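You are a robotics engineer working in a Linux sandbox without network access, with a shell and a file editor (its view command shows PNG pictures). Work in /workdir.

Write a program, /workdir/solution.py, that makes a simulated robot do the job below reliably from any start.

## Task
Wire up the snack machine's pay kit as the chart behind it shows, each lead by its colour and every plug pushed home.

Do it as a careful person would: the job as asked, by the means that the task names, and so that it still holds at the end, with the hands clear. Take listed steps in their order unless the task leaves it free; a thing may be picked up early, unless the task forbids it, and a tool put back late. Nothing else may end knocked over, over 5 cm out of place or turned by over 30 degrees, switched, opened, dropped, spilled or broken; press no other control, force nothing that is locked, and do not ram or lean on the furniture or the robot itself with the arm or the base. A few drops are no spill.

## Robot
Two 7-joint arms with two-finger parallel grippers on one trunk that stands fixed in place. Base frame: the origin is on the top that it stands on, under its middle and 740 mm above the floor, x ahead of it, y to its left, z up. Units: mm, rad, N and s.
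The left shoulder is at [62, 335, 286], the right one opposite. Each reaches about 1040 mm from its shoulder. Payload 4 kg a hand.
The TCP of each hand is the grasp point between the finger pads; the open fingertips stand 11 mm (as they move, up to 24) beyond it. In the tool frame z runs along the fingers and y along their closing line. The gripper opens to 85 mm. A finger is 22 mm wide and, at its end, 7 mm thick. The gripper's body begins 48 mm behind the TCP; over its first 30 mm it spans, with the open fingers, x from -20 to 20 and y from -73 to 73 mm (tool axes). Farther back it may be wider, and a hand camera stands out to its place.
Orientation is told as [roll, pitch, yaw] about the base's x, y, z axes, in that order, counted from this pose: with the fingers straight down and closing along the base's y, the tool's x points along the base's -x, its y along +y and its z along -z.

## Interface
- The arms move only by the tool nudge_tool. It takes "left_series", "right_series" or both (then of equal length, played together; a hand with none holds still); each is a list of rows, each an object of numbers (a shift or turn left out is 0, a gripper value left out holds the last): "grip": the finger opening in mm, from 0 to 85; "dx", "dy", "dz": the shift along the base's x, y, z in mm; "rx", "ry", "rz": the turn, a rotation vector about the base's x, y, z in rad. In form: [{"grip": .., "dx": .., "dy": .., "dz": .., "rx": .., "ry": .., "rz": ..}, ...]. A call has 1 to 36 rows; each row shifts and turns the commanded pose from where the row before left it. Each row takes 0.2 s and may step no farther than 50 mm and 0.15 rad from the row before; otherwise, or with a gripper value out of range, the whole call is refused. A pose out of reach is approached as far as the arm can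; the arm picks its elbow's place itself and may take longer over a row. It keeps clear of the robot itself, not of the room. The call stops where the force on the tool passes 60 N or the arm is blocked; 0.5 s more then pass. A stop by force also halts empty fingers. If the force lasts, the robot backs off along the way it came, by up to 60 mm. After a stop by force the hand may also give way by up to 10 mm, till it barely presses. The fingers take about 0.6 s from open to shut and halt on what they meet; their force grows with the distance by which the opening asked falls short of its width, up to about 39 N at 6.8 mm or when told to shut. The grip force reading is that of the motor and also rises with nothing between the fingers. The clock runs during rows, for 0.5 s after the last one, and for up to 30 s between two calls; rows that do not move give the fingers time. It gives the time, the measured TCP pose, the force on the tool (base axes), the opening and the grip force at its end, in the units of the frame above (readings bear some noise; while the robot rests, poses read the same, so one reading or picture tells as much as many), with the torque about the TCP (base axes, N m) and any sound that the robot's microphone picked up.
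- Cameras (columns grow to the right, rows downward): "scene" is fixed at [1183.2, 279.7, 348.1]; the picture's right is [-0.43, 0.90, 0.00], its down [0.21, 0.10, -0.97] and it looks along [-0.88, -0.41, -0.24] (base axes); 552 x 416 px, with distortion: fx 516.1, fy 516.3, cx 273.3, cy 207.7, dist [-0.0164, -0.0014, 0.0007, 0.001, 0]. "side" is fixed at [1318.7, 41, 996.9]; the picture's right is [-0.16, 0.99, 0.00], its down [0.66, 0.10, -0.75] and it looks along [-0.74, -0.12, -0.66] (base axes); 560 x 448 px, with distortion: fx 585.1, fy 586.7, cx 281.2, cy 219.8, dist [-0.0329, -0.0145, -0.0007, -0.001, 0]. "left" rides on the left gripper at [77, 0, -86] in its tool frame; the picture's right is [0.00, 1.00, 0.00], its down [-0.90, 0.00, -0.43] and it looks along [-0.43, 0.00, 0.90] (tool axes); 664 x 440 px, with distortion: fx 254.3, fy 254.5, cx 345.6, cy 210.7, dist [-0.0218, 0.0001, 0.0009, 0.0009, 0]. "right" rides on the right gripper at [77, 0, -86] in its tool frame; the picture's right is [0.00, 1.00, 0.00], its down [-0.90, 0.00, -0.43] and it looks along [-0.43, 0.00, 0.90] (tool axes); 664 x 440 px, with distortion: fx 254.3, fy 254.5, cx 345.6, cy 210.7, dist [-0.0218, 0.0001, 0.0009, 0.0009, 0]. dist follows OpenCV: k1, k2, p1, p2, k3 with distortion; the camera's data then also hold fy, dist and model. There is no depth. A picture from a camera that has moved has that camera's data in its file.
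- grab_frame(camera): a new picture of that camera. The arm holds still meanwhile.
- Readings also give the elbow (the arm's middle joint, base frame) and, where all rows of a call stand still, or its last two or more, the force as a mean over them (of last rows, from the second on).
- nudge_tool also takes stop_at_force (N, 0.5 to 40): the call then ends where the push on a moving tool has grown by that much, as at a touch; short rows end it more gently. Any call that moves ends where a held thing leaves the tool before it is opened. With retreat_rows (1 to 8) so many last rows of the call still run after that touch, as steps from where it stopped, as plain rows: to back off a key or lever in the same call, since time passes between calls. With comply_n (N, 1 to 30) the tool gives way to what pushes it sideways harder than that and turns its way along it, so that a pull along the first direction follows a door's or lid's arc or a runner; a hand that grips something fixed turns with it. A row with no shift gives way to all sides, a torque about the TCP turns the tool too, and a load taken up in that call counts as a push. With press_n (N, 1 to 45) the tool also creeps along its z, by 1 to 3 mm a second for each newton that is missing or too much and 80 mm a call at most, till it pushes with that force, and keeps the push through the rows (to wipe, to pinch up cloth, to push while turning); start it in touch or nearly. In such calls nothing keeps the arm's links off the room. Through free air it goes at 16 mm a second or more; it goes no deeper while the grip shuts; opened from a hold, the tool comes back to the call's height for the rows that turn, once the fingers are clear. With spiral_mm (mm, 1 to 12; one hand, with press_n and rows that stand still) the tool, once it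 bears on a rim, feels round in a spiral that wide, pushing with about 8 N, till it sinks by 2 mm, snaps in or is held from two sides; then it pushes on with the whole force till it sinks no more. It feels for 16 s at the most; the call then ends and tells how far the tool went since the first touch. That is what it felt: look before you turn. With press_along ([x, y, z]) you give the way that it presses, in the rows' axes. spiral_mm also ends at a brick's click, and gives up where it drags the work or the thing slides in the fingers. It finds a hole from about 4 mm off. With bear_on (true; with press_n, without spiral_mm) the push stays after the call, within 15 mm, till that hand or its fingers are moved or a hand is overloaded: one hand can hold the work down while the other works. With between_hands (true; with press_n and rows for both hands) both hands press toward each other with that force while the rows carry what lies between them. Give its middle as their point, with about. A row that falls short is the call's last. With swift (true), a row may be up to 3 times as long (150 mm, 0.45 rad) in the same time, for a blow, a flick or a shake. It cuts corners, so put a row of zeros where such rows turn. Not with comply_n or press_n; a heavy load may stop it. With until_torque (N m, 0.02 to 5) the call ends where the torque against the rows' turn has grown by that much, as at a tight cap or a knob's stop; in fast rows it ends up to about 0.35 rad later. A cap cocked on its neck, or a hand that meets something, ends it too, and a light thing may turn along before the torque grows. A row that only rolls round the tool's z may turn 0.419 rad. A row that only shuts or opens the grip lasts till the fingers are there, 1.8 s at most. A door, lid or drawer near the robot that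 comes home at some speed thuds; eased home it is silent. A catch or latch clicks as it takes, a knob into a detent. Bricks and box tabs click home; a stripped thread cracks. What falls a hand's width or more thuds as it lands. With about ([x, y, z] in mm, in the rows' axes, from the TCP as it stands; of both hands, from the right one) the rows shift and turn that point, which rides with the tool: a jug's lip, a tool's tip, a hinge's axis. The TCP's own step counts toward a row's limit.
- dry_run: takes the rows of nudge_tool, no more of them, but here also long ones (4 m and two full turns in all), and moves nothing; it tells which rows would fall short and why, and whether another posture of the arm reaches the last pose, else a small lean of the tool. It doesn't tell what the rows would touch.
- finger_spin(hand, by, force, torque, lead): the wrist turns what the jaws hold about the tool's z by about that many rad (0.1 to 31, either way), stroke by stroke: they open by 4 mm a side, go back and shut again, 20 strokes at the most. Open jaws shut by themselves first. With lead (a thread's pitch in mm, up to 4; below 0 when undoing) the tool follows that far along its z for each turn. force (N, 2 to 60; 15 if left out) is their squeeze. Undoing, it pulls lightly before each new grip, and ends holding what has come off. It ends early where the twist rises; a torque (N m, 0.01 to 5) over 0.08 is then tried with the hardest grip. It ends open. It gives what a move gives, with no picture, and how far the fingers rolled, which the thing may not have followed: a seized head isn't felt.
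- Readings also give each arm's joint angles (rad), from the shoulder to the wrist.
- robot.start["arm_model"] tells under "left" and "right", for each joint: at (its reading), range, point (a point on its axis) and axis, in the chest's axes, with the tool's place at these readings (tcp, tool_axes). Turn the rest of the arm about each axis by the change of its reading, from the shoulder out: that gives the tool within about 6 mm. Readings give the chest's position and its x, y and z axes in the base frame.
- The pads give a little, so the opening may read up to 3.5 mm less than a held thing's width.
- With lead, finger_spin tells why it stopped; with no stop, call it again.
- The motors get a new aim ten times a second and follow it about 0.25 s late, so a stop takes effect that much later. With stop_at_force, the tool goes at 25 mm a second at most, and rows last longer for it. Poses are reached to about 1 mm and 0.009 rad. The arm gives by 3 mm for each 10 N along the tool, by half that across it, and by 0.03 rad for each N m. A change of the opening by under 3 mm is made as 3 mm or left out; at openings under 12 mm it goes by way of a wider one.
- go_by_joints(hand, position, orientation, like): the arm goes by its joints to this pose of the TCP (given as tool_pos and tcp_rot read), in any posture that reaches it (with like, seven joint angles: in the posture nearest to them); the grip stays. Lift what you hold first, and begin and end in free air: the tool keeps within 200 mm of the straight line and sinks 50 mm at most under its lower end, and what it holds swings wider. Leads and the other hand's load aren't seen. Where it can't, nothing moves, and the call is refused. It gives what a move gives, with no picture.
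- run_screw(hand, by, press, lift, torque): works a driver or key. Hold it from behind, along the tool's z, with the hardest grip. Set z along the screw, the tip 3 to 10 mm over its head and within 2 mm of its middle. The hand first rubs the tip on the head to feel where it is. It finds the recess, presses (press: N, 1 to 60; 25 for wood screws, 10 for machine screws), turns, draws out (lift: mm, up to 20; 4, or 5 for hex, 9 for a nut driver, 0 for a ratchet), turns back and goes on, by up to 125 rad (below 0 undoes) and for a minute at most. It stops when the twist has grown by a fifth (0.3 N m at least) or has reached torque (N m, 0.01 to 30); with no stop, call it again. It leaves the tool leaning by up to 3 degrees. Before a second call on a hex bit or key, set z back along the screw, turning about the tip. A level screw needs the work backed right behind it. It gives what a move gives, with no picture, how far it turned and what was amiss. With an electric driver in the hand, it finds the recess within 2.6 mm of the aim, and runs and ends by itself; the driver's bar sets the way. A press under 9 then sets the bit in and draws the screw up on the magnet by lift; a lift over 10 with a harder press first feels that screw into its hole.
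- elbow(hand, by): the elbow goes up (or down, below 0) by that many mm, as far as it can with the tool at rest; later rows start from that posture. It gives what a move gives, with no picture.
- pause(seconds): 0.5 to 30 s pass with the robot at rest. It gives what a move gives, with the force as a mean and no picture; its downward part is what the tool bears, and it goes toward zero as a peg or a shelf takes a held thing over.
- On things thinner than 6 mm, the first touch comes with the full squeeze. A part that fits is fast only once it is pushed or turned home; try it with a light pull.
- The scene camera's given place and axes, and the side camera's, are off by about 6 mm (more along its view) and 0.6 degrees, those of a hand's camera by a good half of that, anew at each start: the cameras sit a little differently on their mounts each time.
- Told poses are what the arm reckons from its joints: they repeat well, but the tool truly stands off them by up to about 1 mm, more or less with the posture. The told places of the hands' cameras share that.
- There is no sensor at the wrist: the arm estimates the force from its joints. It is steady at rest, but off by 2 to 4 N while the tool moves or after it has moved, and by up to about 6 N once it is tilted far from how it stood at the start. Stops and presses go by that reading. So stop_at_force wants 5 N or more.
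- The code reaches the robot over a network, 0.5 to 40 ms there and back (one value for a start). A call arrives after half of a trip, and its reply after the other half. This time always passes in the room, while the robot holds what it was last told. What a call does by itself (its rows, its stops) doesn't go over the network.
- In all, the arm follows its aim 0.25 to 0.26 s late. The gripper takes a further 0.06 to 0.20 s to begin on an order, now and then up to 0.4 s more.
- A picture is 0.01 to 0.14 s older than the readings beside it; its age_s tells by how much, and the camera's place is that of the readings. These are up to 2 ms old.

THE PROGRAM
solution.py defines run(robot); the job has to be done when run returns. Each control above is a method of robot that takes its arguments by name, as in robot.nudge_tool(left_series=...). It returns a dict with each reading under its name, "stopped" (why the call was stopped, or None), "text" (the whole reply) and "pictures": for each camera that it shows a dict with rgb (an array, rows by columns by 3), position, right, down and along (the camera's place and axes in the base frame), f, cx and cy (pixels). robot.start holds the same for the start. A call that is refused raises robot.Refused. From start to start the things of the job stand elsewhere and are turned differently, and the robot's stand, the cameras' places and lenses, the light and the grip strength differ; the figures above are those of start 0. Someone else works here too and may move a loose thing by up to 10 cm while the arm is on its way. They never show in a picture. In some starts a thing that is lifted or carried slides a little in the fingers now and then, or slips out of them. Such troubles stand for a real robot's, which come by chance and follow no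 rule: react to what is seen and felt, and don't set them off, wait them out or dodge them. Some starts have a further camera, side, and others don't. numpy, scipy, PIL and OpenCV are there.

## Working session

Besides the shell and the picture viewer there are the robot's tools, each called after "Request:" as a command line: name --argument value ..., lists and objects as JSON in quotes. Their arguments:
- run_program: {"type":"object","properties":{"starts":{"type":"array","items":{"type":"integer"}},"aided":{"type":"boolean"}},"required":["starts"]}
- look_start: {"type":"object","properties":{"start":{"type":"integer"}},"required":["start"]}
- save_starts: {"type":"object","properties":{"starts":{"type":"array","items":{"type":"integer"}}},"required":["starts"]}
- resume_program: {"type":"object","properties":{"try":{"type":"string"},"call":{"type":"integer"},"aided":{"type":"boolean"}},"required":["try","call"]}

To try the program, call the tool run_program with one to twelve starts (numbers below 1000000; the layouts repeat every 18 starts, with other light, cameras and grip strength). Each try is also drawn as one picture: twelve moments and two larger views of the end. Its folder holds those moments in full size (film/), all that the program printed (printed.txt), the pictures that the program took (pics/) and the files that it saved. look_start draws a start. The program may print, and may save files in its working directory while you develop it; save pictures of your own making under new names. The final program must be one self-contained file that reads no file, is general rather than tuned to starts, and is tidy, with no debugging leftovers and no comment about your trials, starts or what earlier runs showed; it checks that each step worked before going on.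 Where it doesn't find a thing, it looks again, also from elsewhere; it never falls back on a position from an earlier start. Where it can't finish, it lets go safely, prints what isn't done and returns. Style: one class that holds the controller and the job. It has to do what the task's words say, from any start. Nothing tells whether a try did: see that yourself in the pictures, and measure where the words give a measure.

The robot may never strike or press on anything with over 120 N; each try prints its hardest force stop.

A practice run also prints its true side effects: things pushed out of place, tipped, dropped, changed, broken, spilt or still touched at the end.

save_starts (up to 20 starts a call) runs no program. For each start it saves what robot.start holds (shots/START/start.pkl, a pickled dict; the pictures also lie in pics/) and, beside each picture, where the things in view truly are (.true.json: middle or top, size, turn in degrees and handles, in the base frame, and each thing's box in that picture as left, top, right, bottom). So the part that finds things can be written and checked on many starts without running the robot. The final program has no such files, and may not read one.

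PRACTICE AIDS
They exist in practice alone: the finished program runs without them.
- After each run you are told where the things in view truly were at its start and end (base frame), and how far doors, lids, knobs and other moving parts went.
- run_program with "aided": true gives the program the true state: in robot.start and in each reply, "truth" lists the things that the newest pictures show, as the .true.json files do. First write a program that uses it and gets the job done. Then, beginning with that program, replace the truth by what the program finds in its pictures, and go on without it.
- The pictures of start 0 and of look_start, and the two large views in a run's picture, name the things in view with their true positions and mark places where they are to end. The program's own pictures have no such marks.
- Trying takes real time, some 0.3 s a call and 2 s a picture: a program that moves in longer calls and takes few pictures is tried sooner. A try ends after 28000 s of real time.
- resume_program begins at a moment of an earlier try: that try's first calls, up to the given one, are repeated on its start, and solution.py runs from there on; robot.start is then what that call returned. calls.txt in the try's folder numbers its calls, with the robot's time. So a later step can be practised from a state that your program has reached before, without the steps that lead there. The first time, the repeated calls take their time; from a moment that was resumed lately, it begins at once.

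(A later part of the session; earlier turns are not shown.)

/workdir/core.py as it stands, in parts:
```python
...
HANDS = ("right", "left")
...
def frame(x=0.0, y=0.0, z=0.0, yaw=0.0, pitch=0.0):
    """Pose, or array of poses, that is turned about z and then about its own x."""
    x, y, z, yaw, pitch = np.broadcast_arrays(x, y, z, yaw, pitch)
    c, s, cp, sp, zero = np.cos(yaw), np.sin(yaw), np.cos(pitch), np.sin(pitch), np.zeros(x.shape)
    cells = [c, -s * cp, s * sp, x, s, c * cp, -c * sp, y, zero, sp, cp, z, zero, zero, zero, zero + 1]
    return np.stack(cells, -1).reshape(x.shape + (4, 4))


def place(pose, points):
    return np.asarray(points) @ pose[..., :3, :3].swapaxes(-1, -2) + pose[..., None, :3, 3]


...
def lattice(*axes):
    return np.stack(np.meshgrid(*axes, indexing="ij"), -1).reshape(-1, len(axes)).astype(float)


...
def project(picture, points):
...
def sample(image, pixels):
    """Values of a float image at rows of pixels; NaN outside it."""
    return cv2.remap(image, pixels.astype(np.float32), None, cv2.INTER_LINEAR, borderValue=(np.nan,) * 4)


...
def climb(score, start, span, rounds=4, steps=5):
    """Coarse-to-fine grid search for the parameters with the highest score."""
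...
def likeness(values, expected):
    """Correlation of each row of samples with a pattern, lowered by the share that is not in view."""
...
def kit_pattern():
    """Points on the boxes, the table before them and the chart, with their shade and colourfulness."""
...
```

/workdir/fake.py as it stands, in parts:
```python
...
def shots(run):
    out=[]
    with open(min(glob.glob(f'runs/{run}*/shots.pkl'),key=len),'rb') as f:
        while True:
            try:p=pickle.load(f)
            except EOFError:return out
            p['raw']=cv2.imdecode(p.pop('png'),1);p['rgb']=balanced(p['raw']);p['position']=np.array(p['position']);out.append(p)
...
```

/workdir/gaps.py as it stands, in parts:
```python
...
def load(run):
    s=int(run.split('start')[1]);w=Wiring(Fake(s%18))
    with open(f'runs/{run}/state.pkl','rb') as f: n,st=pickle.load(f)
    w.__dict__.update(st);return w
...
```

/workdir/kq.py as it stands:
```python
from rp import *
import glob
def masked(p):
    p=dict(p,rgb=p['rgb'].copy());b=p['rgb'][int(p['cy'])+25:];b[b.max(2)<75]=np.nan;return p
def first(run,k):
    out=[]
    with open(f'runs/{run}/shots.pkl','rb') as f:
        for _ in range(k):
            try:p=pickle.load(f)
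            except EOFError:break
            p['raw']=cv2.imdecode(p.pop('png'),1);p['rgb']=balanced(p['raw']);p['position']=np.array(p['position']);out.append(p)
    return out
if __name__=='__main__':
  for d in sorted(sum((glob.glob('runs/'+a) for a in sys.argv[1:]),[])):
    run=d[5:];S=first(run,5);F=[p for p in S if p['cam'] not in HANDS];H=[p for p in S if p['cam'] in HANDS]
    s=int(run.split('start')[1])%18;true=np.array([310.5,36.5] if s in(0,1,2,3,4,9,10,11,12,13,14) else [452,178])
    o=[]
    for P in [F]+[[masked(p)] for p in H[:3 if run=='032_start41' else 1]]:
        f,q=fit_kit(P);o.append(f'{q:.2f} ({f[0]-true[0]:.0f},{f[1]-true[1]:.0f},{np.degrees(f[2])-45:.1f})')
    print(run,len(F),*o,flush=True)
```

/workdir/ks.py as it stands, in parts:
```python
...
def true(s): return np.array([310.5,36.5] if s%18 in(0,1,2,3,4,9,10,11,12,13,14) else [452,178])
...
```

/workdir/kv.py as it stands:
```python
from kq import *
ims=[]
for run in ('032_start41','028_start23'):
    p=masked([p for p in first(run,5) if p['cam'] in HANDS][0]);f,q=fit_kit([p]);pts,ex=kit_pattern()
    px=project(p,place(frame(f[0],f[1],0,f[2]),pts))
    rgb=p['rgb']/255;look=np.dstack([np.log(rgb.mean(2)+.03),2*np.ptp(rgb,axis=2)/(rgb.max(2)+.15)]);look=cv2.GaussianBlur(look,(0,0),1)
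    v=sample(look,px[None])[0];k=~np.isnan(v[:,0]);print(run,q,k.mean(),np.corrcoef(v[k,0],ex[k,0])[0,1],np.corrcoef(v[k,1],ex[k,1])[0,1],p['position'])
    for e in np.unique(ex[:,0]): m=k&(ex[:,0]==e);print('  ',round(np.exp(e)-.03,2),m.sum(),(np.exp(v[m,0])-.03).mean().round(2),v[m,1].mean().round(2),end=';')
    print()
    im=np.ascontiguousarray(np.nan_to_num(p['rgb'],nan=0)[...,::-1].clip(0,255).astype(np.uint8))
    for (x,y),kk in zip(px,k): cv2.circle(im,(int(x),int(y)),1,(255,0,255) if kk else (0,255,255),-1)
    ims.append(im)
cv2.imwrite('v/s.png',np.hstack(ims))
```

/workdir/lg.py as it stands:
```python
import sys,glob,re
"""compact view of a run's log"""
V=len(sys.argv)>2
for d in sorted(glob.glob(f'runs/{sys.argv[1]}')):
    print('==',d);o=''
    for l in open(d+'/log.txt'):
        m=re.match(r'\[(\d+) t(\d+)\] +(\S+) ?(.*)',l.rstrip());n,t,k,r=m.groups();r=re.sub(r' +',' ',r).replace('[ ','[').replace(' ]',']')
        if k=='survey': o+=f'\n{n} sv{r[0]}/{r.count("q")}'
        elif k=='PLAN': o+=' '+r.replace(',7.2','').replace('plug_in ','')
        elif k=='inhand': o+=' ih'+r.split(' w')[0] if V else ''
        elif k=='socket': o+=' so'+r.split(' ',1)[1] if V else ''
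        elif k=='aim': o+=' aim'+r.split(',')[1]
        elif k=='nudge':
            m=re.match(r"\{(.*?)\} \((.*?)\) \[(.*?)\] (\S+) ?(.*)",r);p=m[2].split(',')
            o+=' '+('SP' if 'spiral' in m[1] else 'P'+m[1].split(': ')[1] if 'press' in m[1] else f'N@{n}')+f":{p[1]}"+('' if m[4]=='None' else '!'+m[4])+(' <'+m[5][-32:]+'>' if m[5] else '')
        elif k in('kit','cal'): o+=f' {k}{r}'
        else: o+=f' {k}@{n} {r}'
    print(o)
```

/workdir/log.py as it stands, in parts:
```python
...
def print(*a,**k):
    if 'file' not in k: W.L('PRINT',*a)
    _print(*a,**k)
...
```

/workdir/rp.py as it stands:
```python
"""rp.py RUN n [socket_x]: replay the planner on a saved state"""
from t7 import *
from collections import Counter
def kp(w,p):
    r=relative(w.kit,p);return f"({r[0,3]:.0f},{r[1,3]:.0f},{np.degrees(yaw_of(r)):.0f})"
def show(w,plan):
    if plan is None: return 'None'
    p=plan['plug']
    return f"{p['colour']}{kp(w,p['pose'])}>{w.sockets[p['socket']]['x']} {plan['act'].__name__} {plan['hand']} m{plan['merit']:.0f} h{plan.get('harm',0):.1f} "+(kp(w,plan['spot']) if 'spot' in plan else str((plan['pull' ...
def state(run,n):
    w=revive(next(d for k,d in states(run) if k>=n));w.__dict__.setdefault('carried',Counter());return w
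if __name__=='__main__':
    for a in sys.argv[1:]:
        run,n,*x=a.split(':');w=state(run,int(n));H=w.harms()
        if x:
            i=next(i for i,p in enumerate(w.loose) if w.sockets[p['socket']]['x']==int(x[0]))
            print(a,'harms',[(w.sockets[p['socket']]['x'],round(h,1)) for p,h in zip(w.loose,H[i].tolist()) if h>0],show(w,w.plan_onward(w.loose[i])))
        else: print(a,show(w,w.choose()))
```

View /workdir/v/s.png

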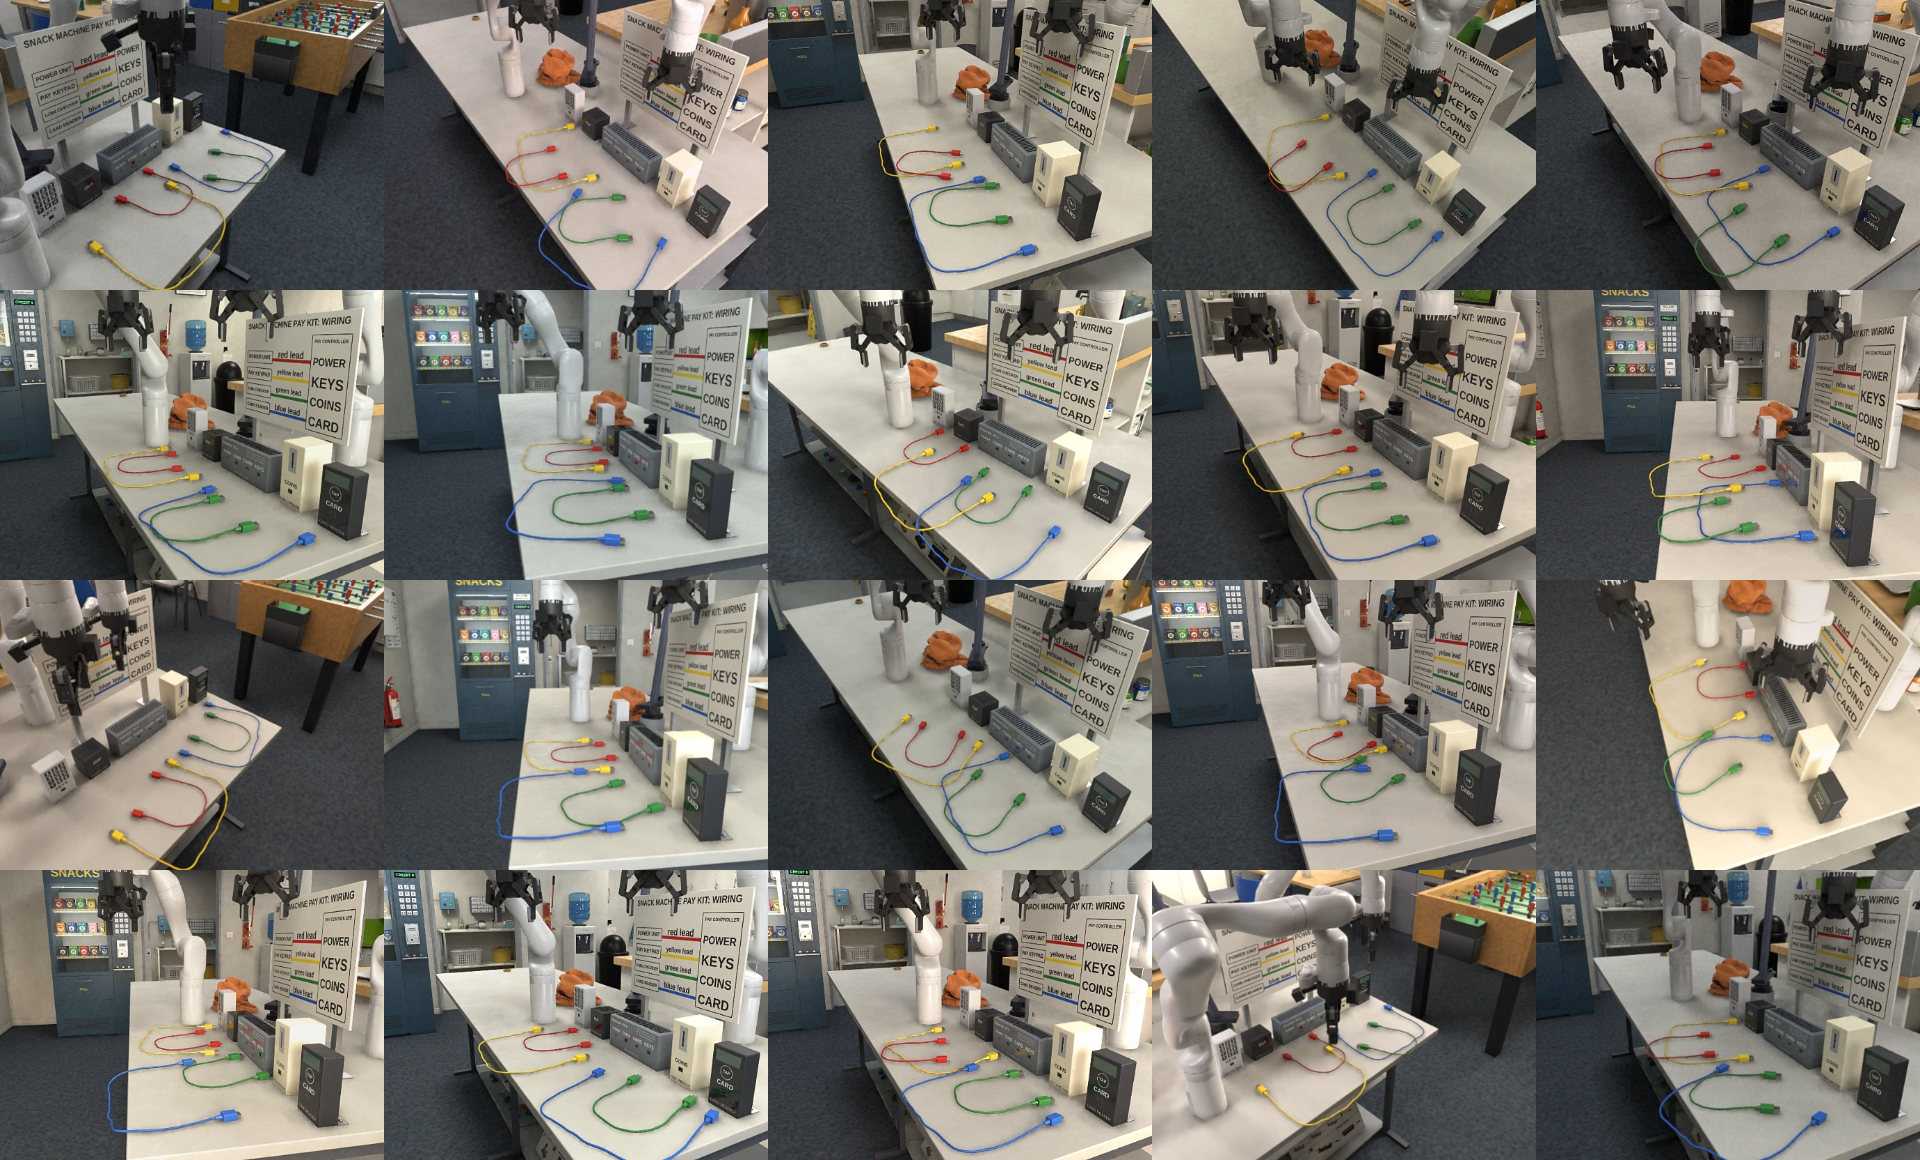

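```bash
cd /workdir && cat > kq2.py <<'EOF'
from kq import *
import core
def fit2(pictures,dil=0,w=2,nb=8,blur2=2):
    points, expected = kit_pattern();expected=expected*[1,w/2]
    looks=[]
    for p in pictures:
        rgb=p['rgb']/255
        c=w*np.ptp(rgb,axis=2)/(rgb.max(2)+.15)
        if dil:
            k=2*int(dil*p['f']/500+.5)+1;n=np.isnan(c);c=cv2.dilate(np.nan_to_num(c),np.ones((k,k)));c[n]=np.nan
        looks.append(np.dstack([np.log(rgb.mean(2)+.03),c]))
    def scorer(blur):
        images = [cv2.GaussianBlur(look, (0, 0), blur * picture["f"] / 500) for look, picture in zip(looks, pictures)]
        def score(rows):
            poses = frame(rows[:, 0], rows[:, 1], 0, rows[:, 2])
            return np.mean([(((picture["position"] - poses[:, :3, 3]) * poses[:, :3, 1]).sum(1) < 0)
                            * likeness(sample(image, project(picture, place(poses, points))), expected)
                            for picture, image in zip(pictures, images)], 0)
        return score
    rows = lattice(np.arange(100, 701, 25), np.arange(-400, 401, 25), np.radians(np.arange(0, 360, 7.5)))
    scores = np.concatenate(list(map(scorer(5), np.array_split(rows, 12))))
    score = scorer(blur2)
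    return max((climb(score, row, [20, 20, 0.08]) for row in rows[np.argsort(-scores)[:nb]]), key=lambda fit: fit[1])
def tr(run):
    s=int(run.split('start')[1])%18;return np.array([310.5,36.5] if s in(0,1,2,3,4,9,10,11,12,13,14) else [452,178])
if __name__=='__main__':
  for d in sorted(sum((glob.glob('runs/'+a) for a in sys.argv[1:]),[])):
    run=d[5:];S=first(run,5);F=[p for p in S if p['cam']=='scene'][:1];H=[p for p in S if p['cam'] in HANDS];true=tr(run)
    if not F or not H: continue
    o=[]
    for P,kw in ((F,{}),(F,dict(w=1,nb=20)),([masked(H[0])],{}),([masked(H[0])],dict(w=1,nb=20)),([masked(H[0])],dict(w=.01,nb=20))):
        f,q=fit2(P,**kw);o.append(f'{q:.2f} ({f[0]-true[0]:4.0f},{f[1]-true[1]:4.0f},{np.degrees(f[2])-45:4.1f})')
    print(run,*o,flush=True)
EOF
(python3 kq2.py '032_*' '028_*' > pa.txt &  python3 kq2.py '029_*' '020_*' > pb.txt; wait; cat pa.txt pb.txt)
```

```text
028_start18 0.86 (  12,  14,-0.8) 0.89 (  12,  14,-0.8) 0.77 (  -5,   4,-1.2) 0.77 (   1,   2,-0.2) 0.78 (  -0,   0,-0.2)
028_start20 0.77 (  -0,  -4,-0.2) 0.81 (   2,  -4,-0.2) 0.71 (   4,  -4, 0.0) 0.74 (   6,  -7, 0.6) 0.76 (   6,  -7, 0.6)
028_start21 0.82 ( -13,  21, 0.6) 0.84 ( -13,  18, 0.5) 0.77 (  -8,  -7,-0.7) 0.77 (  -2,  -5, 0.3) 0.77 (  -0,  -1, 0.7)
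028_start23 0.85 (  -6,   0,-0.1) 0.87 (  -4,   0,-0.1) 0.72 ( -10,   6,-0.5) 0.73 ( -10,   6,-0.4) 0.74 (  -9,   5,-0.3)
028_start24 0.86 ( -13,   4, 0.2) 0.89 ( -12,   2, 0.0) 0.72 (   6,   2, 0.9) 0.73 (   2,   1, 0.3) 0.74 (   3,   1, 0.4)
028_start25 0.76 ( -38,  -4, 0.0) 0.81 ( -30,  -2, 0.1) 0.75 (  -5,  10, 0.2) 0.76 (  -3,   8,-0.6) 0.76 (  -3,   7,-0.7)
028_start26 0.77 ( -23,  16,-0.3) 0.80 ( -19,  15,-0.3) 0.77 (   8,   5, 0.6) 0.76 (   8,   5, 0.6) 0.76 (   8,   5, 0.6)
028_start33 0.86 (   5,  -5, 0.1) 0.88 (   5,  -6, 0.2) 0.75 (  -4,  -1,-0.1) 0.75 (   3,   5, 1.7) 0.75 (   3,   5, 1.7)
028_start34 0.84 (  -8,   2, 0.5) 0.87 (  -5,   1, 0.3) 0.76 (  -2,   8, 1.8) 0.75 (  -2,   8, 1.7) 0.75 (   1,   3, 0.4)
032_start36 0.84 (  -6,  -7, 0.5) 0.88 (  -3,  -8, 0.5) 0.75 (  -8,  10,-0.4) 0.76 (  -7,   8,-1.0) 0.77 (  -6,   7,-0.8)
032_start38 0.81 (  -6,  32, 1.1) 0.83 (  -6,  29, 1.0) 0.78 (   4,  15, 0.5) 0.79 (  -1,   4,-0.4) 0.80 (  -1,   4,-0.4)
032_start39 0.83 ( -14,   4,-0.6) 0.86 ( -11,   4,-0.6) 0.79 (  -6,   2,-1.2) 0.79 (  -5,   2,-1.2) 0.79 (  -4,   4,-1.0)
032_start41 0.81 ( -14,  -0, 0.2) 0.84 ( -11,   0, 0.1) 0.48 (  -5,   7, 0.0) 0.61 (  -5,   7,-0.2) 0.67 (  -5,   7,-0.3)
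032_start42 0.84 (  12,  -3, 0.4) 0.85 (  13,  -4, 0.5) 0.76 (   4,   7, 2.3) 0.75 (   4,   7, 2.3) 0.75 (   4,   7, 2.3)
032_start45 0.83 ( -12,   9, 0.0) 0.86 ( -11,   8, 0.0) 0.77 (  -7,  -0,-0.7) 0.78 (  -6,   1,-0.8) 0.78 (  -6,   1,-0.7)
032_start46 0.79 (  46,   7,-0.2) 0.81 (  52,  13, 0.6) 0.72 (  -5,  12,-1.0) 0.72 ( -10,   4,-0.8) 0.74 (  -3,   1, 0.3)
032_start61 0.83 (   7,  20, 0.5) 0.85 (   7,  18, 0.3) 0.69 (   6,  -4, 1.3) 0.71 (   6,  -4, 1.3) 0.72 (   6,  -4, 1.3)
032_start62 0.83 (  10,  10, 0.9) 0.84 (  11,   8, 1.0) 0.71 (  -6,  13, 1.6) 0.74 (  -5,   6,-0.5) 0.76 (  -6,   6,-0.5)
032_start69 0.78 ( -10, -21, 1.5) 0.77 ( -10, -21, 1.5) 0.75 (  -7,  -2, 0.0) 0.74 (  -4,  -1, 0.2) 0.75 (   3,  -0, 0.9)
032_start70 0.82 ( -32,  -4, 0.0) 0.84 ( -28,  -3,-0.2) 0.77 (   0,   4, 0.1) 0.77 (   4,   2, 1.8) 0.77 (   4,   1, 1.5)
032_start71 0.87 (  -1,   8, 0.0) 0.89 (   0,   5, 0.3) 0.76 (   2,   6, 1.6) 0.76 (   2,   6, 1.5) 0.76 (   2,   6, 1.5)
020_start1 0.91 (   3,  -3,-0.2) 0.92 (   4,  -5,-0.2) 0.78 (   1,   2, 0.4) 0.78 (  -0,   4, 0.0) 0.78 (   1,   3, 0.3)
020_start10 0.56 (  -5,   4,-1.9) 0.65 (  -6,   3,-1.8) 0.76 (  -4,  16,-0.3) 0.77 (  -4,  10,-1.1) 0.78 (  -8,   6,-1.0)
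020_start2 0.85 (  -6,  14,-1.4) 0.86 (  -6,  11,-1.3) 0.76 (  -5,  20, 0.4) 0.77 (  -6,   9,-0.9) 0.79 (  -6,   9,-0.8)
020_start3 0.76 ( -15,   8,-0.5) 0.82 ( -10,   8,-0.4) 0.78 (   6,   6, 0.3) 0.78 (   6,   5, 0.4) 0.78 (   6,   6, 0.4)
020_start5 0.84 (  -8,   2, 0.0) 0.87 (  -6,   2,-0.1) 0.74 (  -4,   9, 0.7) 0.75 (  -3,   5, 1.4) 0.76 (  -0,   6, 1.9)
020_start6 0.85 (  32,  14, 1.0) 0.86 (  31,  13, 1.0) 0.77 (   2,   2, 2.1) 0.77 (   2,   2, 2.1) 0.77 (   3,   1, 1.9)
020_start8 0.87 (  15,  -2,-0.1) 0.88 (  16,  -2, 0.0) 0.76 (  -1,   3, 2.3) 0.75 (  -1,   3, 2.3) 0.74 (  -2,   3, 2.0)
020_start9 0.83 (  18,   7, 0.2) 0.87 (  17,   6, 0.2) 0.72 (   8,  -0, 0.0) 0.73 (   7,  -3, 0.3) 0.73 (   5,  -4,-0.1)
029_start19 0.86 (  10,  -4, 0.4) 0.88 (  13,  -4, 0.1) 0.79 (   2,  -5,-0.1) 0.78 (   2,  -5,-0.2) 0.78 (   2,  -5,-0.2)
029_start22 0.87 (   3,   1,-0.6) 0.88 (   5,   1,-0.4) 0.77 (  -4,  10,-1.0) 0.77 (  -5,   9,-1.0) 0.77 (  -0,   5, 0.0)
029_start28 0.77 (  -8,  -4, 0.5) 0.81 (  -3,  -2, 0.4) 0.71 (  -6,  14, 0.6) 0.71 (  -6,  13, 0.4) 0.73 (  -9,   4,-0.8)
029_start29 0.63 ( -26,   3, 0.2) 0.74 ( -22,   4, 0.0) 0.74 ( -10,  10,-1.0) 0.76 (  -7,  10,-1.0) 0.77 (  -7,  10,-1.0)
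029_start30 0.83 (  23,   7, 0.5) 0.86 (  20,   6, 0.4) 0.64 ( -14,  15, 0.3) 0.68 ( -10,  10,-1.2) 0.71 ( -10,   9,-1.0)
029_start31 0.82 ( -15,  -5, 0.0) 0.85 ( -11,  -7, 0.1) 0.77 (  -5,  -4,-0.1) 0.76 (  -5,  -4, 0.2) 0.76 (  -5,  -4, 0.2)
029_start32 0.87 (  -3,   4,-0.3) 0.88 (  -1,   4,-0.3) 0.80 (  -7,   3,-0.8) 0.80 (  -1,   2, 0.5) 0.80 (  -1,   0, 0.4)
029_start35 0.66 ( -23,   6, 0.5) 0.75 ( -25,  -4, 0.9) 0.74 (   1,   5, 1.5) 0.75 (   2,   4, 1.4) 0.76 (   2,   4, 1.4)
029_start43 0.85 (  -2,   1,-1.1) 0.86 (   2,   0,-1.0) 0.75 (   4,  -0,-0.1) 0.74 (   5,   5, 1.5) 0.73 (   5,   5, 1.5)
029_start44 0.88 (  -9,   6, 1.2) 0.89 (  -8,   5, 1.1) 0.70 ( -10,   9,-0.3) 0.71 ( -10,   8,-0.5) 0.73 (  -9,   7,-0.6)
029_start51 0.86 (   1,  -2, 0.6) 0.89 (   2,  -2, 0.6) 0.73 (   1,  -8, 0.4) 0.72 (   1,  -7, 0.3) 0.73 (   7,   5, 2.3)
029_start52 0.90 (  -4,  11,-0.1) 0.91 (  -3,  11,-0.2) 0.75 ( -10,  13, 0.1) 0.75 (  -9,   9,-0.9) 0.76 (  -9,   9,-0.9)
```

```bash
cd /workdir && python3 kv.py
```

```text
032_start41 0.4800441650388411 0.7406015037593985 0.7793407447265921 -0.071838573035735 [581.6 -83.5 353.6]
   0.14 4 0.22 0.02;   0.15 24 0.21 0.07;   0.36 37 0.35 0.19;   0.4 28 0.64 0.08;   0.62 24 0.59 0.08;   0.72 12 0.61 0.21;   0.75 68 0.59 0.07;
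028_start23 0.7195507659388501 0.7706766917293233 0.8388519708118913 0.8135208448550456 [583.5 -77.7 353. ]
   0.14 4 0.25 0.07;   0.15 24 0.23 0.07;   0.36 38 0.37 0.16;   0.4 21 0.46 0.6;   0.62 24 0.59 0.08;   0.72 12 0.58 0.22;   0.75 82 0.64 0.06;
```

View /workdir/v/s.png

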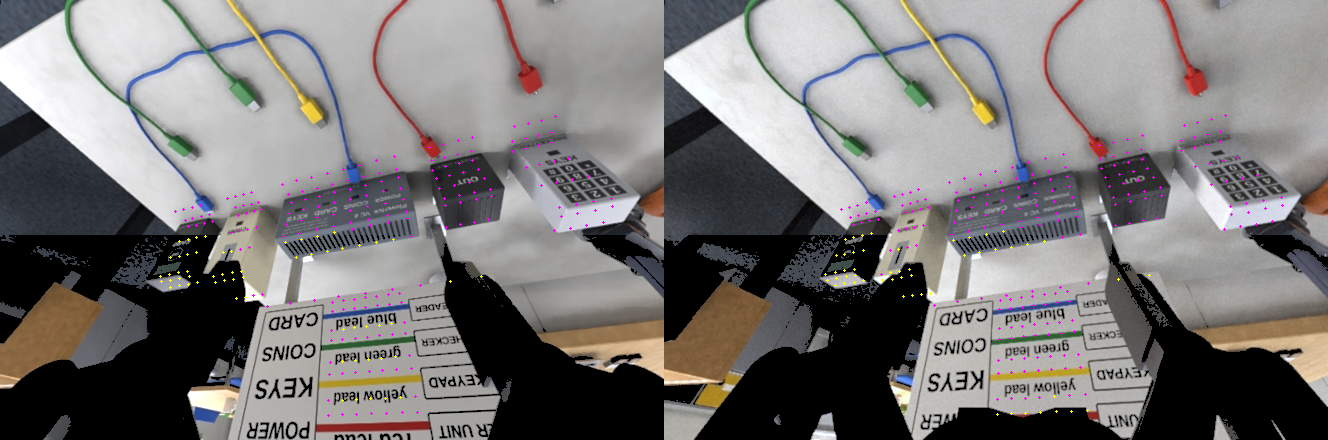

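```bash
cd /workdir && cat ed.py log.py sm.sh; for s in 71 42 62 45 46; do echo "== $s"; python3 lg.py 032_start$s | cut -c1-170 | grep -n -i -B4 -A3 -E "setback|leant|fail|error" | head -60; done
```

```text
import re
class E:
    def __init__(s,p='core.py'): s.p=p;s.t=open(p).read()
    def rep(s,a,b,n=1):
        assert s.t.count(a)==n,(s.t.count(a),a);s.t=s.t.replace(a,b)
    def meth(s,name,new):
        m=re.search(r'^    def '+name+r'\(.*?(?=^    def |^    @static|^    # ---|^\ndef )',s.t,re.S|re.M);assert m,name
        s.t=s.t[:m.start()]+(new.strip('\n')+'\n\n' if new.strip() else '')+s.t[m.end():]
    def save(s): open(s.p,'w').write(s.t)


np.set_printoptions(precision=2,suppress=True,linewidth=200)
def kp(w,p):
    r=relative(w.kit,p);return f"({r[0,3]:.1f},{r[1,3]:.1f},{r[2,3]:.1f},{np.degrees(yaw_of(r)):.0f})"
class Dev(Wiring):
    def L(s,*a):
        with open('log.txt','a') as f: print(f"[{s.robot.n} t{s.reading['time']:.0f}]",*a,file=f)
    def set_kit(s,*a,**k):
        super().set_kit(*a,**k);s.L('kit',np.array([a[0],a[1],np.degrees(a[2])]))
    def calibrate(s,h):
        super().calibrate(h);s.L('cal',h,s.camera_shift[h])
    def survey(s,*a):
        n=s.robot.pics;super().survey(*a);s.L('survey',s.robot.pics-n,*[p['colour'][0]+kp(s,p['pose'])+f"q{p['quality']:.2f}"+'T'*p['tipped'] for p in s.loose])
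    def choose(s):
        with open('state.pkl','ab') as f: pickle.dump((s.robot.n,{k:v for k,v in s.__dict__.items() if k not in('robot','reading','remedies')}),f)
        t=time.process_time();plan=super().choose()
        if plan is None: s.L('NOPLAN');return None
        plug=plan['plug'];so=plug['socket']
        s.L('PLAN',plug['colour'],kp(s,plug['pose']),'->',s.sockets[so]['x'],plan['act'].__name__,plan['hand'],plan.get('grip'),f"m{plan['merit']:.0f}",'spot'+kp(s,plan['spot']) if 'spot' in plan else 'at'+kp(s,plan['tool'])+str(plan['pull']@s.kit[:3,:3]) if 'pull' in plan else '',f"h{s.harm_done(plug,[s.home(so)]).sum():.1f}/{plan.get('harm',0):.1f}",'COV'*int(covered(plug,s.leads)),f'{time.process_time()-t:.0f}s')
        return plan
    def plug_in_hand(s,*a,**k):
        try: return super().plug_in_hand(*a,**k)
        finally: s.L('  inhand',LQ[1],f'q{LQ[0]:.2f}',f'w{s.opening(a[0]):.1f}')
    def aim(s,*a):
        r=super().aim(*a);s.L('  aim',kp(s,r));return r
    def nudge(s,h,rows,**o):
        super().nudge(h,rows,**o)
        if 'press_n' in o or s.reading['stopped'] or s.reading.get('heard'):
            s.L('  nudge',{k:v for k,v in o.items() if k not in('press_along','about')},kp(s,s.tool(h)@(s.held if s.held is not None else np.eye(4))),s.force(h)@s.kit[:3,:3],s.reading.get('heard'),(s.reading['stopped'] or '')[:60])
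    def check_seated(s):
        LF.clear();r=super().check_seated();s.L('seated',*['%.2f/%.1f'%max((q,g[1]) for g,q in LF[i::8]) for i in range(8)],'proud',r);return r
    def command(s,c,**k):
        try: super().command(c,**k)
        except RuntimeError as e: s.L('REFUSED',e);raise
        if 'leant on' in s.reading['text']: s.L('LEANT',s.reading['text'][-200:].replace('\n',' '))
        if 'like' in k and (s.reading['stopped'] or s.reading.get('heard')): s.L('GO',s.reading['stopped'],s.reading.get('heard'))
    def flatten(s,h):
        z=s.tool(h)[2,3];super().flatten(h);s.L('FLAT',f'{s.tool(h)[2,3]-z:.1f}')
    def way_up(s,*a):
        r=super().way_up(*a)
        if r is None or len(r)>1: s.L('BACK',r is not None)
        return r
    def recover(s,*a):
        s.L('RECOVER');super().recover(*a)
    def travel(s,h,goal):
        n=s.robot.n;super().travel(h,goal)
        g=s.clearance(h,s.joints(h)[None],s.joints(OTHER[h]),30)[0][0]
        if s.robot.n>n and g<25: s.L('  travel',h,f'off {np.abs(s.joints(h)-goal).max():.3f} gap {g:.0f}')
LQ=[0];LF=[];_fp=fit_plug
def fit_plug(*a,**k):
    r=_fp(*a,**k);LQ[:]=r[1],r[0];LF.append(r);del LF[:-80];return r
_fs=fit_socket
def fit_socket(picture,kit,socket,span):
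    r=_fs(picture,kit,socket,span)
    if span<8: W.L('  socket',socket['x'],r[0],f'q{r[1]:.2f}')
    return r
_print=print
def print(*a,**k):
    if 'file' not in k: W.L('PRINT',*a)
    _print(*a,**k)
def run(robot):
    global W
    W=Dev(Rec(robot));W.run()
#!/bin/bash
# short log: only plans and troubles
python3 lg.py "$1" | grep -v '^ kit' | sed -E -e 's/ ?travel@[0-9]* [a-z]* off [0-9.]* gap [0-9]*//g' -e 's/PRINT@[0-9]* Setback://' -e 's/ \[[0-9. -]*\] m/ m/' -e 's/ aim[-0-9.]*( P[0-9]*:[-0-9.]*)*!snap P3:[-0-9.]*/ OK/' -e 's/ sv[0-9]\/[0-9]//' -e 's/ h0.0\/0.0//' -e 's/ [0-9]*s( |$)/ /' -e 's/(seated@[0-9]*) [-0-9.\/ ]*/\1 /' -e 's/\.[0-9]([,)])/\1/g' -e 's/relocate/REL/' -e 's/right/R/' -e 's/left/L/' | cut -c1-${2:-200}
== 71
2- kit[452.94 181.41 45.28] kit[454.09 184.5 46.63] calleft [-0.49 -1.5 -2.51] calright [1.28 0.86 -2.04] kit[452.9 177.98 44.96]
3-50 sv3/8 yellow (-281.9,-42.5,-20) -> -310 right [13. 0. 8. 4.5] m34 h0.0/0.0 0s aim-14.4 P10:-18.9 P16:-17.5 P22:-13.0!snap P3:-13.4
4-87 sv3/7 blue (305.9,-57.9,1) -> 310 pull left None m-152 at(307.4,-98.7,26.5,-84)[-112.06 -42.92 0.] h0.0/0.0 5s
5-113 sv3/7 blue (192.9,-100.5,21) -> 310 pull left None m-102 at(206.3,-138.4,26.5,-64)[-60.5 -52.34 0.] h0.0/0.0 COV 4s
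6:128 sv1/7 blue (131.0,-152.3,-45) -> 310 pull left None m-163 at(143.1,-161.5,26.5,156)[31.7 38.67 0.] h0.0/0.0 COV 1s RECOVER@138  PRINT@140 Setback: the fingers closed 
7:147 sv2/7 blue (131.6,-154.9,45) -> 310 relocate left [-10 0 4 3] m14 spot(150.0,-90.0,0) h0.0/0.0 2s BACK@153 False RECOVER@153  PRINT@153 Setback: another lead lies ove
8-161 sv1/7 blue (136.4,-152.7,28) -> 310 relocate left [-10 0 4 3] m8 spot(180.0,-90.0,0) h0.0/0.0 2s BACK@166 False
9-182 sv1/7 blue (180.6,-89.5,13) -> 310 left [3. 0. 8. 6.] m-10 h0.0/0.0 0s travel@194 left off 0.005 gap 15 aim-13.9 P10:-20.2 P16:-17.8 P22:-13.3!snap P3:-13.4
10-213 sv1/6 red (-218.2,-187.3,11) -> -190 right [13. 0. 8. 4.5] m37 h0.0/0.0 0s aim-13.9 P10:-19.0 P16:-13.4!snap P3:-13.3
== 42
== 62
== 45
9-219 sv1/4 yellow (-46.5,-26.7,8) -> 75 pull right None m-43 at(-38.0,-93.1,24.5,-85)[10.92 -119.5 0.] h0.0/0.0 COV 7s
10-235 sv1/4 red (-100.6,-39.0,9) -> -75 right [13. 0. 8. 4.5] m36 h0.0/0.0 0s aim-13.5 P10:-18.7 P16:-13.1!snap P3:-13.1
11-263 sv1/3 yellow (-29.9,-144.7,3) -> 75 right [13. 0. 8. 4.5] m37 h0.0/0.0 0s aim-13.3 P10:-18.2 P16:-13.0!snap P3:-13.2
12-284 sv1/2 green (5.5,-120.8,37) -> -25 right [13. 0. 8. 4.5] m36 h0.0/0.0 0s aim-14.4 P10:-19.1 P16:-13.5!snap P3:-13.6
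13:307 sv1/1 blue (120.0,-86.8,-14) -> 25 right [13. 0. 8. 4.5] m37 h0.0/0.0 0s N@315:-88.7 <): the held thing left the tool;> RECOVER@315  PRINT@317 Setback: the right arm 
14-320 sv1/1 blue (120.2,-81.3,-15) -> 25 right [13. 0. 8. 4.5] m37 h0.0/0.0 0s aim-13.2 P10:-17.9 P16:-12.8!snap P3:-12.9 seated@346 0.89/-1.2 0.91/1.1 0.92/-0.7 0.90/-1.9 
== 46
8-191 sv2/5 green (136.9,-157.3,18) -> 190 right [20. 0. 4. 3.] m34 h0.0/0.0 0s aim-12.9 P10:-18.9 P16:-18.2 P22:-17.3 P28:-12.4!snap P3:-12.1
9-220 sv2/4 red (-112.9,-25.4,17) -> -75 right [13. 0. 8. 4.5] m35 h0.1/0.0 1s aim-12.1 P10:-18.9 P16:-17.6 P22:-13.5!snap P3:-13.7
10-251 sv2/3 blue (65.4,-33.6,-22) -> 25 right [13. 0. 8. 4.5] m37 h0.1/0.0 0s aim-13.8 P10:-19.9 P16:-17.7 P22:-13.4!snap P3:-13.5
11-280 sv2/2 yellow (-39.0,-82.4,13) -> 75 relocate right [0 0 4 3] m38 spot(-60.0,-200.0,0) h1.0/0.0 9s
12:302 sv2/2 green (2.9,-193.1,54) -> -25 right [13. 0. 8. 4.5] m36 h0.0/0.0 0s RECOVER@315  N@320:-191.9 <): the force on the tool changed> PRINT@322 Setback: the green plu
13-326 sv1/2 green (-0.0,-191.6,59) -> -25 right [13. 0. 8. 4.5] m36 h0.0/0.0 0s P18:-198.6 P3:-197.8 FLAT@336 -0.2 aim-14.1 P10:-18.9 P16:-17.6 P22:-13.3!snap P3:-13.5
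14-354 sv1/1 yellow (-60.0,-199.8,0) -> 75 right [13. 0. 8. 4.5] m37 h0.0/0.0 0s aim-13.9 P10:-18.5 P16:-17.0 P22:-12.6!snap P3:-12.6 seated@380 0.93/-0.6 0.90/0.8 0.98/-0.2
```

```bash
cd /workdir && grep -l LEANT runs/032_*/log.txt; ./sm.sh 032_start42 260; ./sm.sh 032_start62 260; ./sm.sh 032_start71 200 | head -12
```

```text
== runs/032_start42
50 yellow (-292,-205,11) -> -310 R m36 OK
83 blue (300,-42,19) -> 310 pull L None m-150 at(314,-81,26,-74)[-102.88 -61.78 0.] N@93:-81.9 <): the force on the tool changed> RECOVER@93   the left arm met something: stopped in row 1 (left hand): the force on the tool changed by as much as was asked; the 
113 blue (304,-39,15) -> 310 pull L None m-163 at(311,-80,26,-44)[-102.94 -61.67 0.] 
128 red (-216,-193,24) -> -190 R m37 OK
152 red (-83,-130,-13) -> -75 R m38 OK
176 blue (39,-142,21) -> 25 R m20 OK
201 blue (186,-113,46) -> 310 REL L m-154 spot(180,-200,-0) REFUSED@215 a move was refused: it found no way there; nothing moved
236 yellow (-19,-145,-4) -> 75 pull R None m-52 at(-62,-314,24,28)[-33.79 36.85 0.] COV 
255 yellow (-9,-126,-21) -> 75 pull R None m-40 at(-49,-224,24,-119)[57.41 -55.72 0.] COV 
272 yellow (-0,-172,-6) -> 75 R m12 BACK@275 True OK
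300 green (117,-124,7) -> -25 REL L m34 spot(120,-90,-0) h1.0/0.0 
325 green (124,-90,1) -> -25 L m0 h1.0/0.0 OK
353 blue (153,-194,13) -> 310 REL L m15 spot(120,-90,-0) 
375 blue (126,-89,14) -> 310 L m-3 OK
411 green (191,-115,-41) -> 190 REL L m27 spot(120,-48,-0) 
433 green (124,-48,1) -> 190 L m-7 OK seated@474 proud [] PRINT@475 All eight plugs are home.
== runs/032_start62
56 yellow (-327,-192,27) -> -310 R m34 h0.1/0.0 OK
90 blue (277,-94,-16) -> 310 REL L m20 spot(120,-65,0) 
109 blue (123,-64,21) -> 310 L m-4 OK
140 red (-263,-162,36) -> -190 R m37 BACK@143 True OK
163 green (159,-106,16) -> 190 REL L m37 spot(90,-48,0) 
189 green (92,-46,26) -> 190 L m-4 OK
220 green (22,-145,24) -> -25 REL L m36 spot(90,-90,0) h0.3/0.0 
241 blue (7,-30,-13) -> 25 R m36 OK
264 yellow (-61,-57,53) -> 75 REL R m54 spot(-60,-90,0) h1.0/0.0 
281 yellow (-60,-74,38) -> 75 REL R m46 spot(-60,-120,0) h1.0/0.0 
296 green (92,-89,1) -> -25 L m4 OK
329 yellow (-63,-100,39) -> 75 R m15 aim-15.0 P10:-20.5 P16:-18.6 P22:-18.3 P28:-18.0 P3:-18.0 P10:-20.5 P16:-18.5 P22:-18.1 P28:-17.8 P3:-17.9 P10:-22.8 P3:-21.1 P10:-24.9 P3:-24.9 P10:-25.0 P3:-25.0 P10:-20.6 P16:-18.5 P22:-18.0 P28:-17.8 P3:-17.8 P10:-24.6 
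396 yellow (-63,-97,48) -> 75 REL R m50 spot(-90,-48,0) 
414 yellow (-88,-42,31) -> 75 R m13 P18:-54.6 P3:-53.9 FLAT@425 -2.0 OK
443 red (-147,-72,59) -> -75 R m39 OK seated@474 proud [] PRINT@475 All eight plugs are home.
== runs/032_start71
50 yellow (-281,-42,-20) -> -310 R m34 OK
87 blue (305,-57,1) -> 310 pull L None m-152 at(307,-98,26,-84)[-112.06 -42.92 0.] 
113 blue (192,-100,21) -> 310 pull L None m-102 at(206,-138,26,-64)[-60.5 -52.34 0.] COV 
128 blue (131,-152,-45) -> 310 pull L None m-163 at(143,-161,26,156)[31.7 38.67 0.] COV RECOVER@138   the fingers closed to 18.5 mm, not on what they were meant to.
147 blue (131,-154,45) -> 310 REL L m14 spot(150,-90,0) BACK@153 False RECOVER@153   another lead lies over the blue plug. seated@159 proud []
161 blue (136,-152,28) -> 310 REL L m8 spot(180,-90,0) BACK@166 False
182 blue (180,-89,13) -> 310 L m-10 OK
213 red (-218,-187,11) -> -190 R m37 OK
236 red (-74,-161,-30) -> -75 R m37 OK
259 blue (26,-66,-3) -> 25 R m35 OK
286 green (92,-106,49) -> 190 REL L m-55 spot(150,-65,0) 
```

```bash
cd /workdir && python3 lg.py 029_start43 | cut -c1-260 | tail -8; python3 - <<'EOF'
import re,glob,numpy as np
# depth after snap relative to aim, over recent runs
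D=[]
for f in sorted(glob.glob('runs/0(28|29|32)*/log.txt'.replace('(28|29|32)','[23][289]'))):
    aim=None;sn=False
    for l in open(f):
        m=re.search(r'aim \(([-\d.]+),([-\d.]+)',l)
        if m: aim=float(m[2]);x=float(m[1]);sn=False
        if 'press_n' in l and aim is not None:
            m=re.search(r"press_n': (\d+)\} \(([-\d.]+),([-\d.]+)",l)
            if 'snap' in l: sn=True
            elif sn and m and m[1]=='3': D.append((float(m[3])-aim,float(m[3]),x,f[5:16]));sn=False;aim=None
D.sort();print(len(D));print(D[:8]);print(D[-4:]);print(np.percentile([d[0] for d in D],[1,10,50,90,99]))
EOF
```

```text
214 sv1/4 yellow (5.4,-98.0,3) -> 75 relocate right [0 0 4 3] m40 spot(-30.0,-200.0,0) h1.7/0.0 19s
230 sv1/4 green (101.0,-91.1,22) -> -25 left [3. 0. 8. 6.] m2 h0.0/0.0 0s aim-15.3 P10:-19.3 P16:-13.9!snap P3:-13.9
262 sv1/3 blue (13.0,-167.2,4) -> 25 right [10. 0. 8. 5.] m32 h0.0/0.0 0s aim-13.9 P10:-20.0 P16:-17.9 P22:-13.1!snap P3:-13.3
290 sv1/2 green (78.8,-21.2,-178) -> 190 relocate left [-10 0 4 3] m31 spot(120.0,-48.0,0) h0.0/0.0 1s RECOVER@297  PRINT@297 Setback: the green plug is no longer where it was seen.
305 sv1/2 green (75.3,-24.2,-162) -> 190 relocate left [-10 0 -2 3] m22 spot(120.0,-48.0,0) h0.0/0.0 0s RECOVER@312  PRINT@312 Setback: the green plug is no longer where it was seen. seated@328 0.96/-0.6 0.94/-1.6 0.97/-0.1 0.30/0.4 0.95/-1.4 0.09/-0.8 0.92/-1
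332 sv1/2 green (73.1,-109.9,-172) -> 190 relocate left [0 0 4 3] m38 spot(120.0,-48.0,0) h0.0/0.0 2s RECOVER@339  PRINT@339 Setback: the green plug is no longer where it was seen.
349 sv3/2 green (72.8,-27.6,18) -> 190 left [13. 0. 8. 4.5] m-7 h0.0/0.0 0s travel@363 left off 0.005 gap 10 aim-14.6 P10:-18.2 P16:-16.8 P22:-12.5!snap P3:-12.5
380 sv1/1 yellow (-30.2,-200.7,-0) -> 75 right [20. 0. 4. 3.] m13 h0.0/0.0 0s aim-13.0 P10:-18.5 P16:-17.3 P22:-15.3 P28:-14.6!snap P3:-15.3 seated@415 0.96/-0.4 0.94/-1.9 0.97/-0.1 0.96/2.0 0.94/-0.1 0.95/-0.7 0.84/-0.3 0.81/-1.6 proud [3] P10:-16.1 P16:-15.8
264
[(-2.3000000000000007, -15.3, 75.0, '029_start43'), (-1.5999999999999996, -13.7, -74.0, '032_start46'), (-0.5, -13.8, -25.7, '029_start30'), (-0.3000000000000007, -13.4, 25.7, '028_start34'), (-0.20000000000000107, -12.4, -74.4, '028_start34'), (-0.09999999999999964, -14.9, 189.2, '029_start30'), (0.0, -14.5, -190.2, '029_start52'), (0.0, -13.7, -189.8, '029_start43')]
[(2.5, -14.3, 191.5, '029_start19'), (2.799999999999999, -12.4, -23.4, '029_start19'), (2.8000000000000007, -13.0, 189.5, '032_start39'), (3.0, -9.3, 23.6, '028_start26')]
[-0.374  0.1    0.7    1.6    2.611]
```

```bash
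cd /workdir && python3 - <<'EOF'
import re,glob,numpy as np
X=np.array([-190,-75,-310,75,-25,190,25,310]);o=np.argsort(X);R=[]
for f in sorted(glob.glob('runs/0[23][289]*/log.txt')):
    L=[l for l in open(f) if 'seated' in l]
    if not L: continue
    v=np.array(re.findall(r'([-\d.]+)/([-\d.]+)',L[-1]),float)
    if len(v)==8 and v[:,0].min()>.6:
        g=v[o,1];r=g-np.polyval(np.polyfit(X[o],g,1),X[o]);R.append(r);print(f[5:16],g-np.median(g),L[-1].split('proud')[1].strip(),r.max().round(1))
print(np.mean(R,0).round(1),np.std(R,0).round(1))
EOF
```

```text
028_start18 [-2.8 -1.7 -0.8 -0.2  0.2  1.1  2.6  3.2] [5, 7] 0.5
028_start20 [ 0.25 -0.85  0.65  0.55  0.35 -0.25 -0.55 -1.75] [] 0.7
028_start21 [ 0.55  0.45  0.15  0.05 -0.45 -0.05 -0.45 -0.95] [] 0.2
028_start23 [ 0.  -0.1  0.   0.   0.   1.1  0.4  0.4] [] 0.8
028_start24 [-2.1 -1.2 -1.  -0.5  0.5  2.9  0.8  1.6] [3] 2.3
028_start25 [-1.3 -1.2 -0.7  0.   1.5  1.4  0.9  0. ] [] 1.3
028_start26 [ 0.3 -0.3  1.   1.   0.4 -1.1 -0.3 -1. ] [] 0.9
028_start33 [ 0.75  0.55  0.25 -1.95 -1.35 -0.35 -0.25  0.45] [] 1.0
028_start34 [-0.15 -0.15 -0.35  0.15 -0.35  0.65  0.45  0.45] [] 0.5
029_start19 [-2.7 -1.3 -1.2 -0.2  0.2  0.8  2.2  3.1] [5, 7] 0.4
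029_start22 [ 1.2  0.6  0.1 -0.1  0.1 -0.1 -0.8 -1.6] [] 0.3
029_start28 [-0.25 -0.65  0.25  0.35  0.25  0.15 -0.15 -0.45] [] 0.4
029_start29 [ 0.3 -0.1  0.3  0.3  0.1 -0.2 -0.2 -0.8] [] 0.3
029_start30 [-0.55 -0.45 -0.25  0.25  0.05 -0.05  0.05  0.05] [] 0.4
029_start31 [-0.7 -0.7  0.   0.1  0.   0.   0.  -0.2] [] 0.3
029_start32 [-1.7 -1.5 -0.9 -0.1  0.1  0.7  1.2  1.6] [] 0.3
029_start35 [-1.1  0.  -0.8 -0.3  0.4  0.   1.1  1.4] [] 0.6
029_start43 [ 0.25 -0.05 -1.55  0.25  0.05  2.35 -0.35 -1.25] [3] 2.5
029_start44 [-1.35  0.05  0.95 -0.75 -0.15 -0.05  0.35  0.45] [] 1.2
029_start51 [ 0.35 -0.55  0.05  0.15 -0.05  0.85 -0.25 -1.65] [] 1.1
029_start52 [-0.45 -0.15 -0.25 -0.85  0.65  0.75  0.45  0.15] [] 0.6
032_start36 [-0.9 -0.7 -0.7  0.   0.   0.   0.4  0.7] [] 0.2
032_start38 [-2.35 -2.35 -0.25  0.05  0.15 -0.05  0.35  0.15] [] 0.7
032_start39 [ 0.05 -0.25  0.15  0.15  0.15 -0.05 -0.35 -0.85] [] 0.3
032_start42 [-0.9 -1.  -0.1  0.2  0.5 -1.3  0.4  0.1] [] 0.7
032_start45 [-1.05 -1.55  0.75  0.55  0.25 -2.25  0.15 -0.15] [] 1.3
032_start46 [ 0.4  0.   1.4  0.2  0.  -0.5 -0.1 -1. ] [] 1.2
032_start61 [-0.6  0.1 -0.5 -0.1  0.7 -0.3  1.2  2.6] [7] 0.8
032_start62 [ 0.55  0.15  0.05 -0.45  0.15 -0.15 -0.05 -0.35] [] 0.2
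032_start69 [ 0.   0.   0.   0.2 -1.3 -1.   0.2  0.6] [] 0.6
032_start70 [-0.8 -0.2  0.  -0.1  0.6  1.   2.1  0. ] [5] 1.2
032_start71 [-0.3 -0.4 -0.7  1.3  1.3  1.4  0.3 -0.8] [] 1.1
[-0.1 -0.2  0.   0.1  0.2  0.2  0.1 -0.3] [0.3 0.4 0.6 0.6 0.5 0.9 0.3 0.5]
```

```bash
cd /workdir && ls runs/028_start24 runs/028_start24/film | head -40; python3 lg.py 028_start24 | tail -3 | cut -c1-420
```

```text
runs/028_start24:
calls.txt
film
film.png
log.txt
pics
printed.txt
reads.pkl
shots.pkl
solution.py
state.pkl

runs/028_start24/film:
00_0s.png
01_22s.png
02_63s.png
03_91s.png
04_121s.png
05_176s.png
06_220s.png
07_304s.png
08_380s.png
09_470s.png
10_643s.png
11_701s.png
298 sv1/2 green (162.8,-101.6,-40) -> 190 relocate left [0 0 4 3] m37 spot(120.0,-48.0,-0) h0.0/0.0 1s
320 sv1/2 green (121.7,-51.2,-2) -> 190 left [10. 0. 8. 5.] m-7 h0.0/0.0 0s aim-13.8 P10:-20.8 P16:-16.4 P22:-12.0!snap P3:-12.0
352 sv1/1 green (-25.9,-50.2,16) -> -25 right [13. 0. 8. 4.5] m39 h0.0/0.0 0s aim-14.4 P10:-18.6 P16:-16.8 P22:-12.6!snap P3:-12.9 seated@385 0.93/-3.5 0.94/-3.3 0.95/-4.4 0.90/0.6 0.93/-2.8 0.96/-1.5 0.92/-1.8 0.80/-0.7 proud [3] P10:-12.9 P16:-12.8 P22:-12.7 P28:-12.8 P3:-12.8 PRINT@405 All eight plugs are home.
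```

```bash
cd /workdir && grep -n "seated" runs/028_start24/log.txt; python3 - <<'EOF'
from rp import *
import pickle
S=[]
with open('runs/028_start24/shots.pkl','rb') as f:
    while True:
        try:S.append(pickle.load(f))
        except EOFError:break
print([(p['n'],p['cam']) for p in S[-5:]])
ims=[cv2.resize(cv2.imdecode(p['png'],1)[...,::-1],None,fx=1.4,fy=1.4) for p in S[-3:-1]]
cv2.imwrite('v/s.png',np.hstack(ims))
EOF
```

```text
85:[385 t661] seated 0.93/-3.5 0.94/-3.3 0.95/-4.4 0.90/0.6 0.93/-2.8 0.96/-1.5 0.92/-1.8 0.80/-0.7 proud [3]
[(355, 'right'), (364, 'right'), (376, 'right'), (379, 'right'), (385, 'left')]
```

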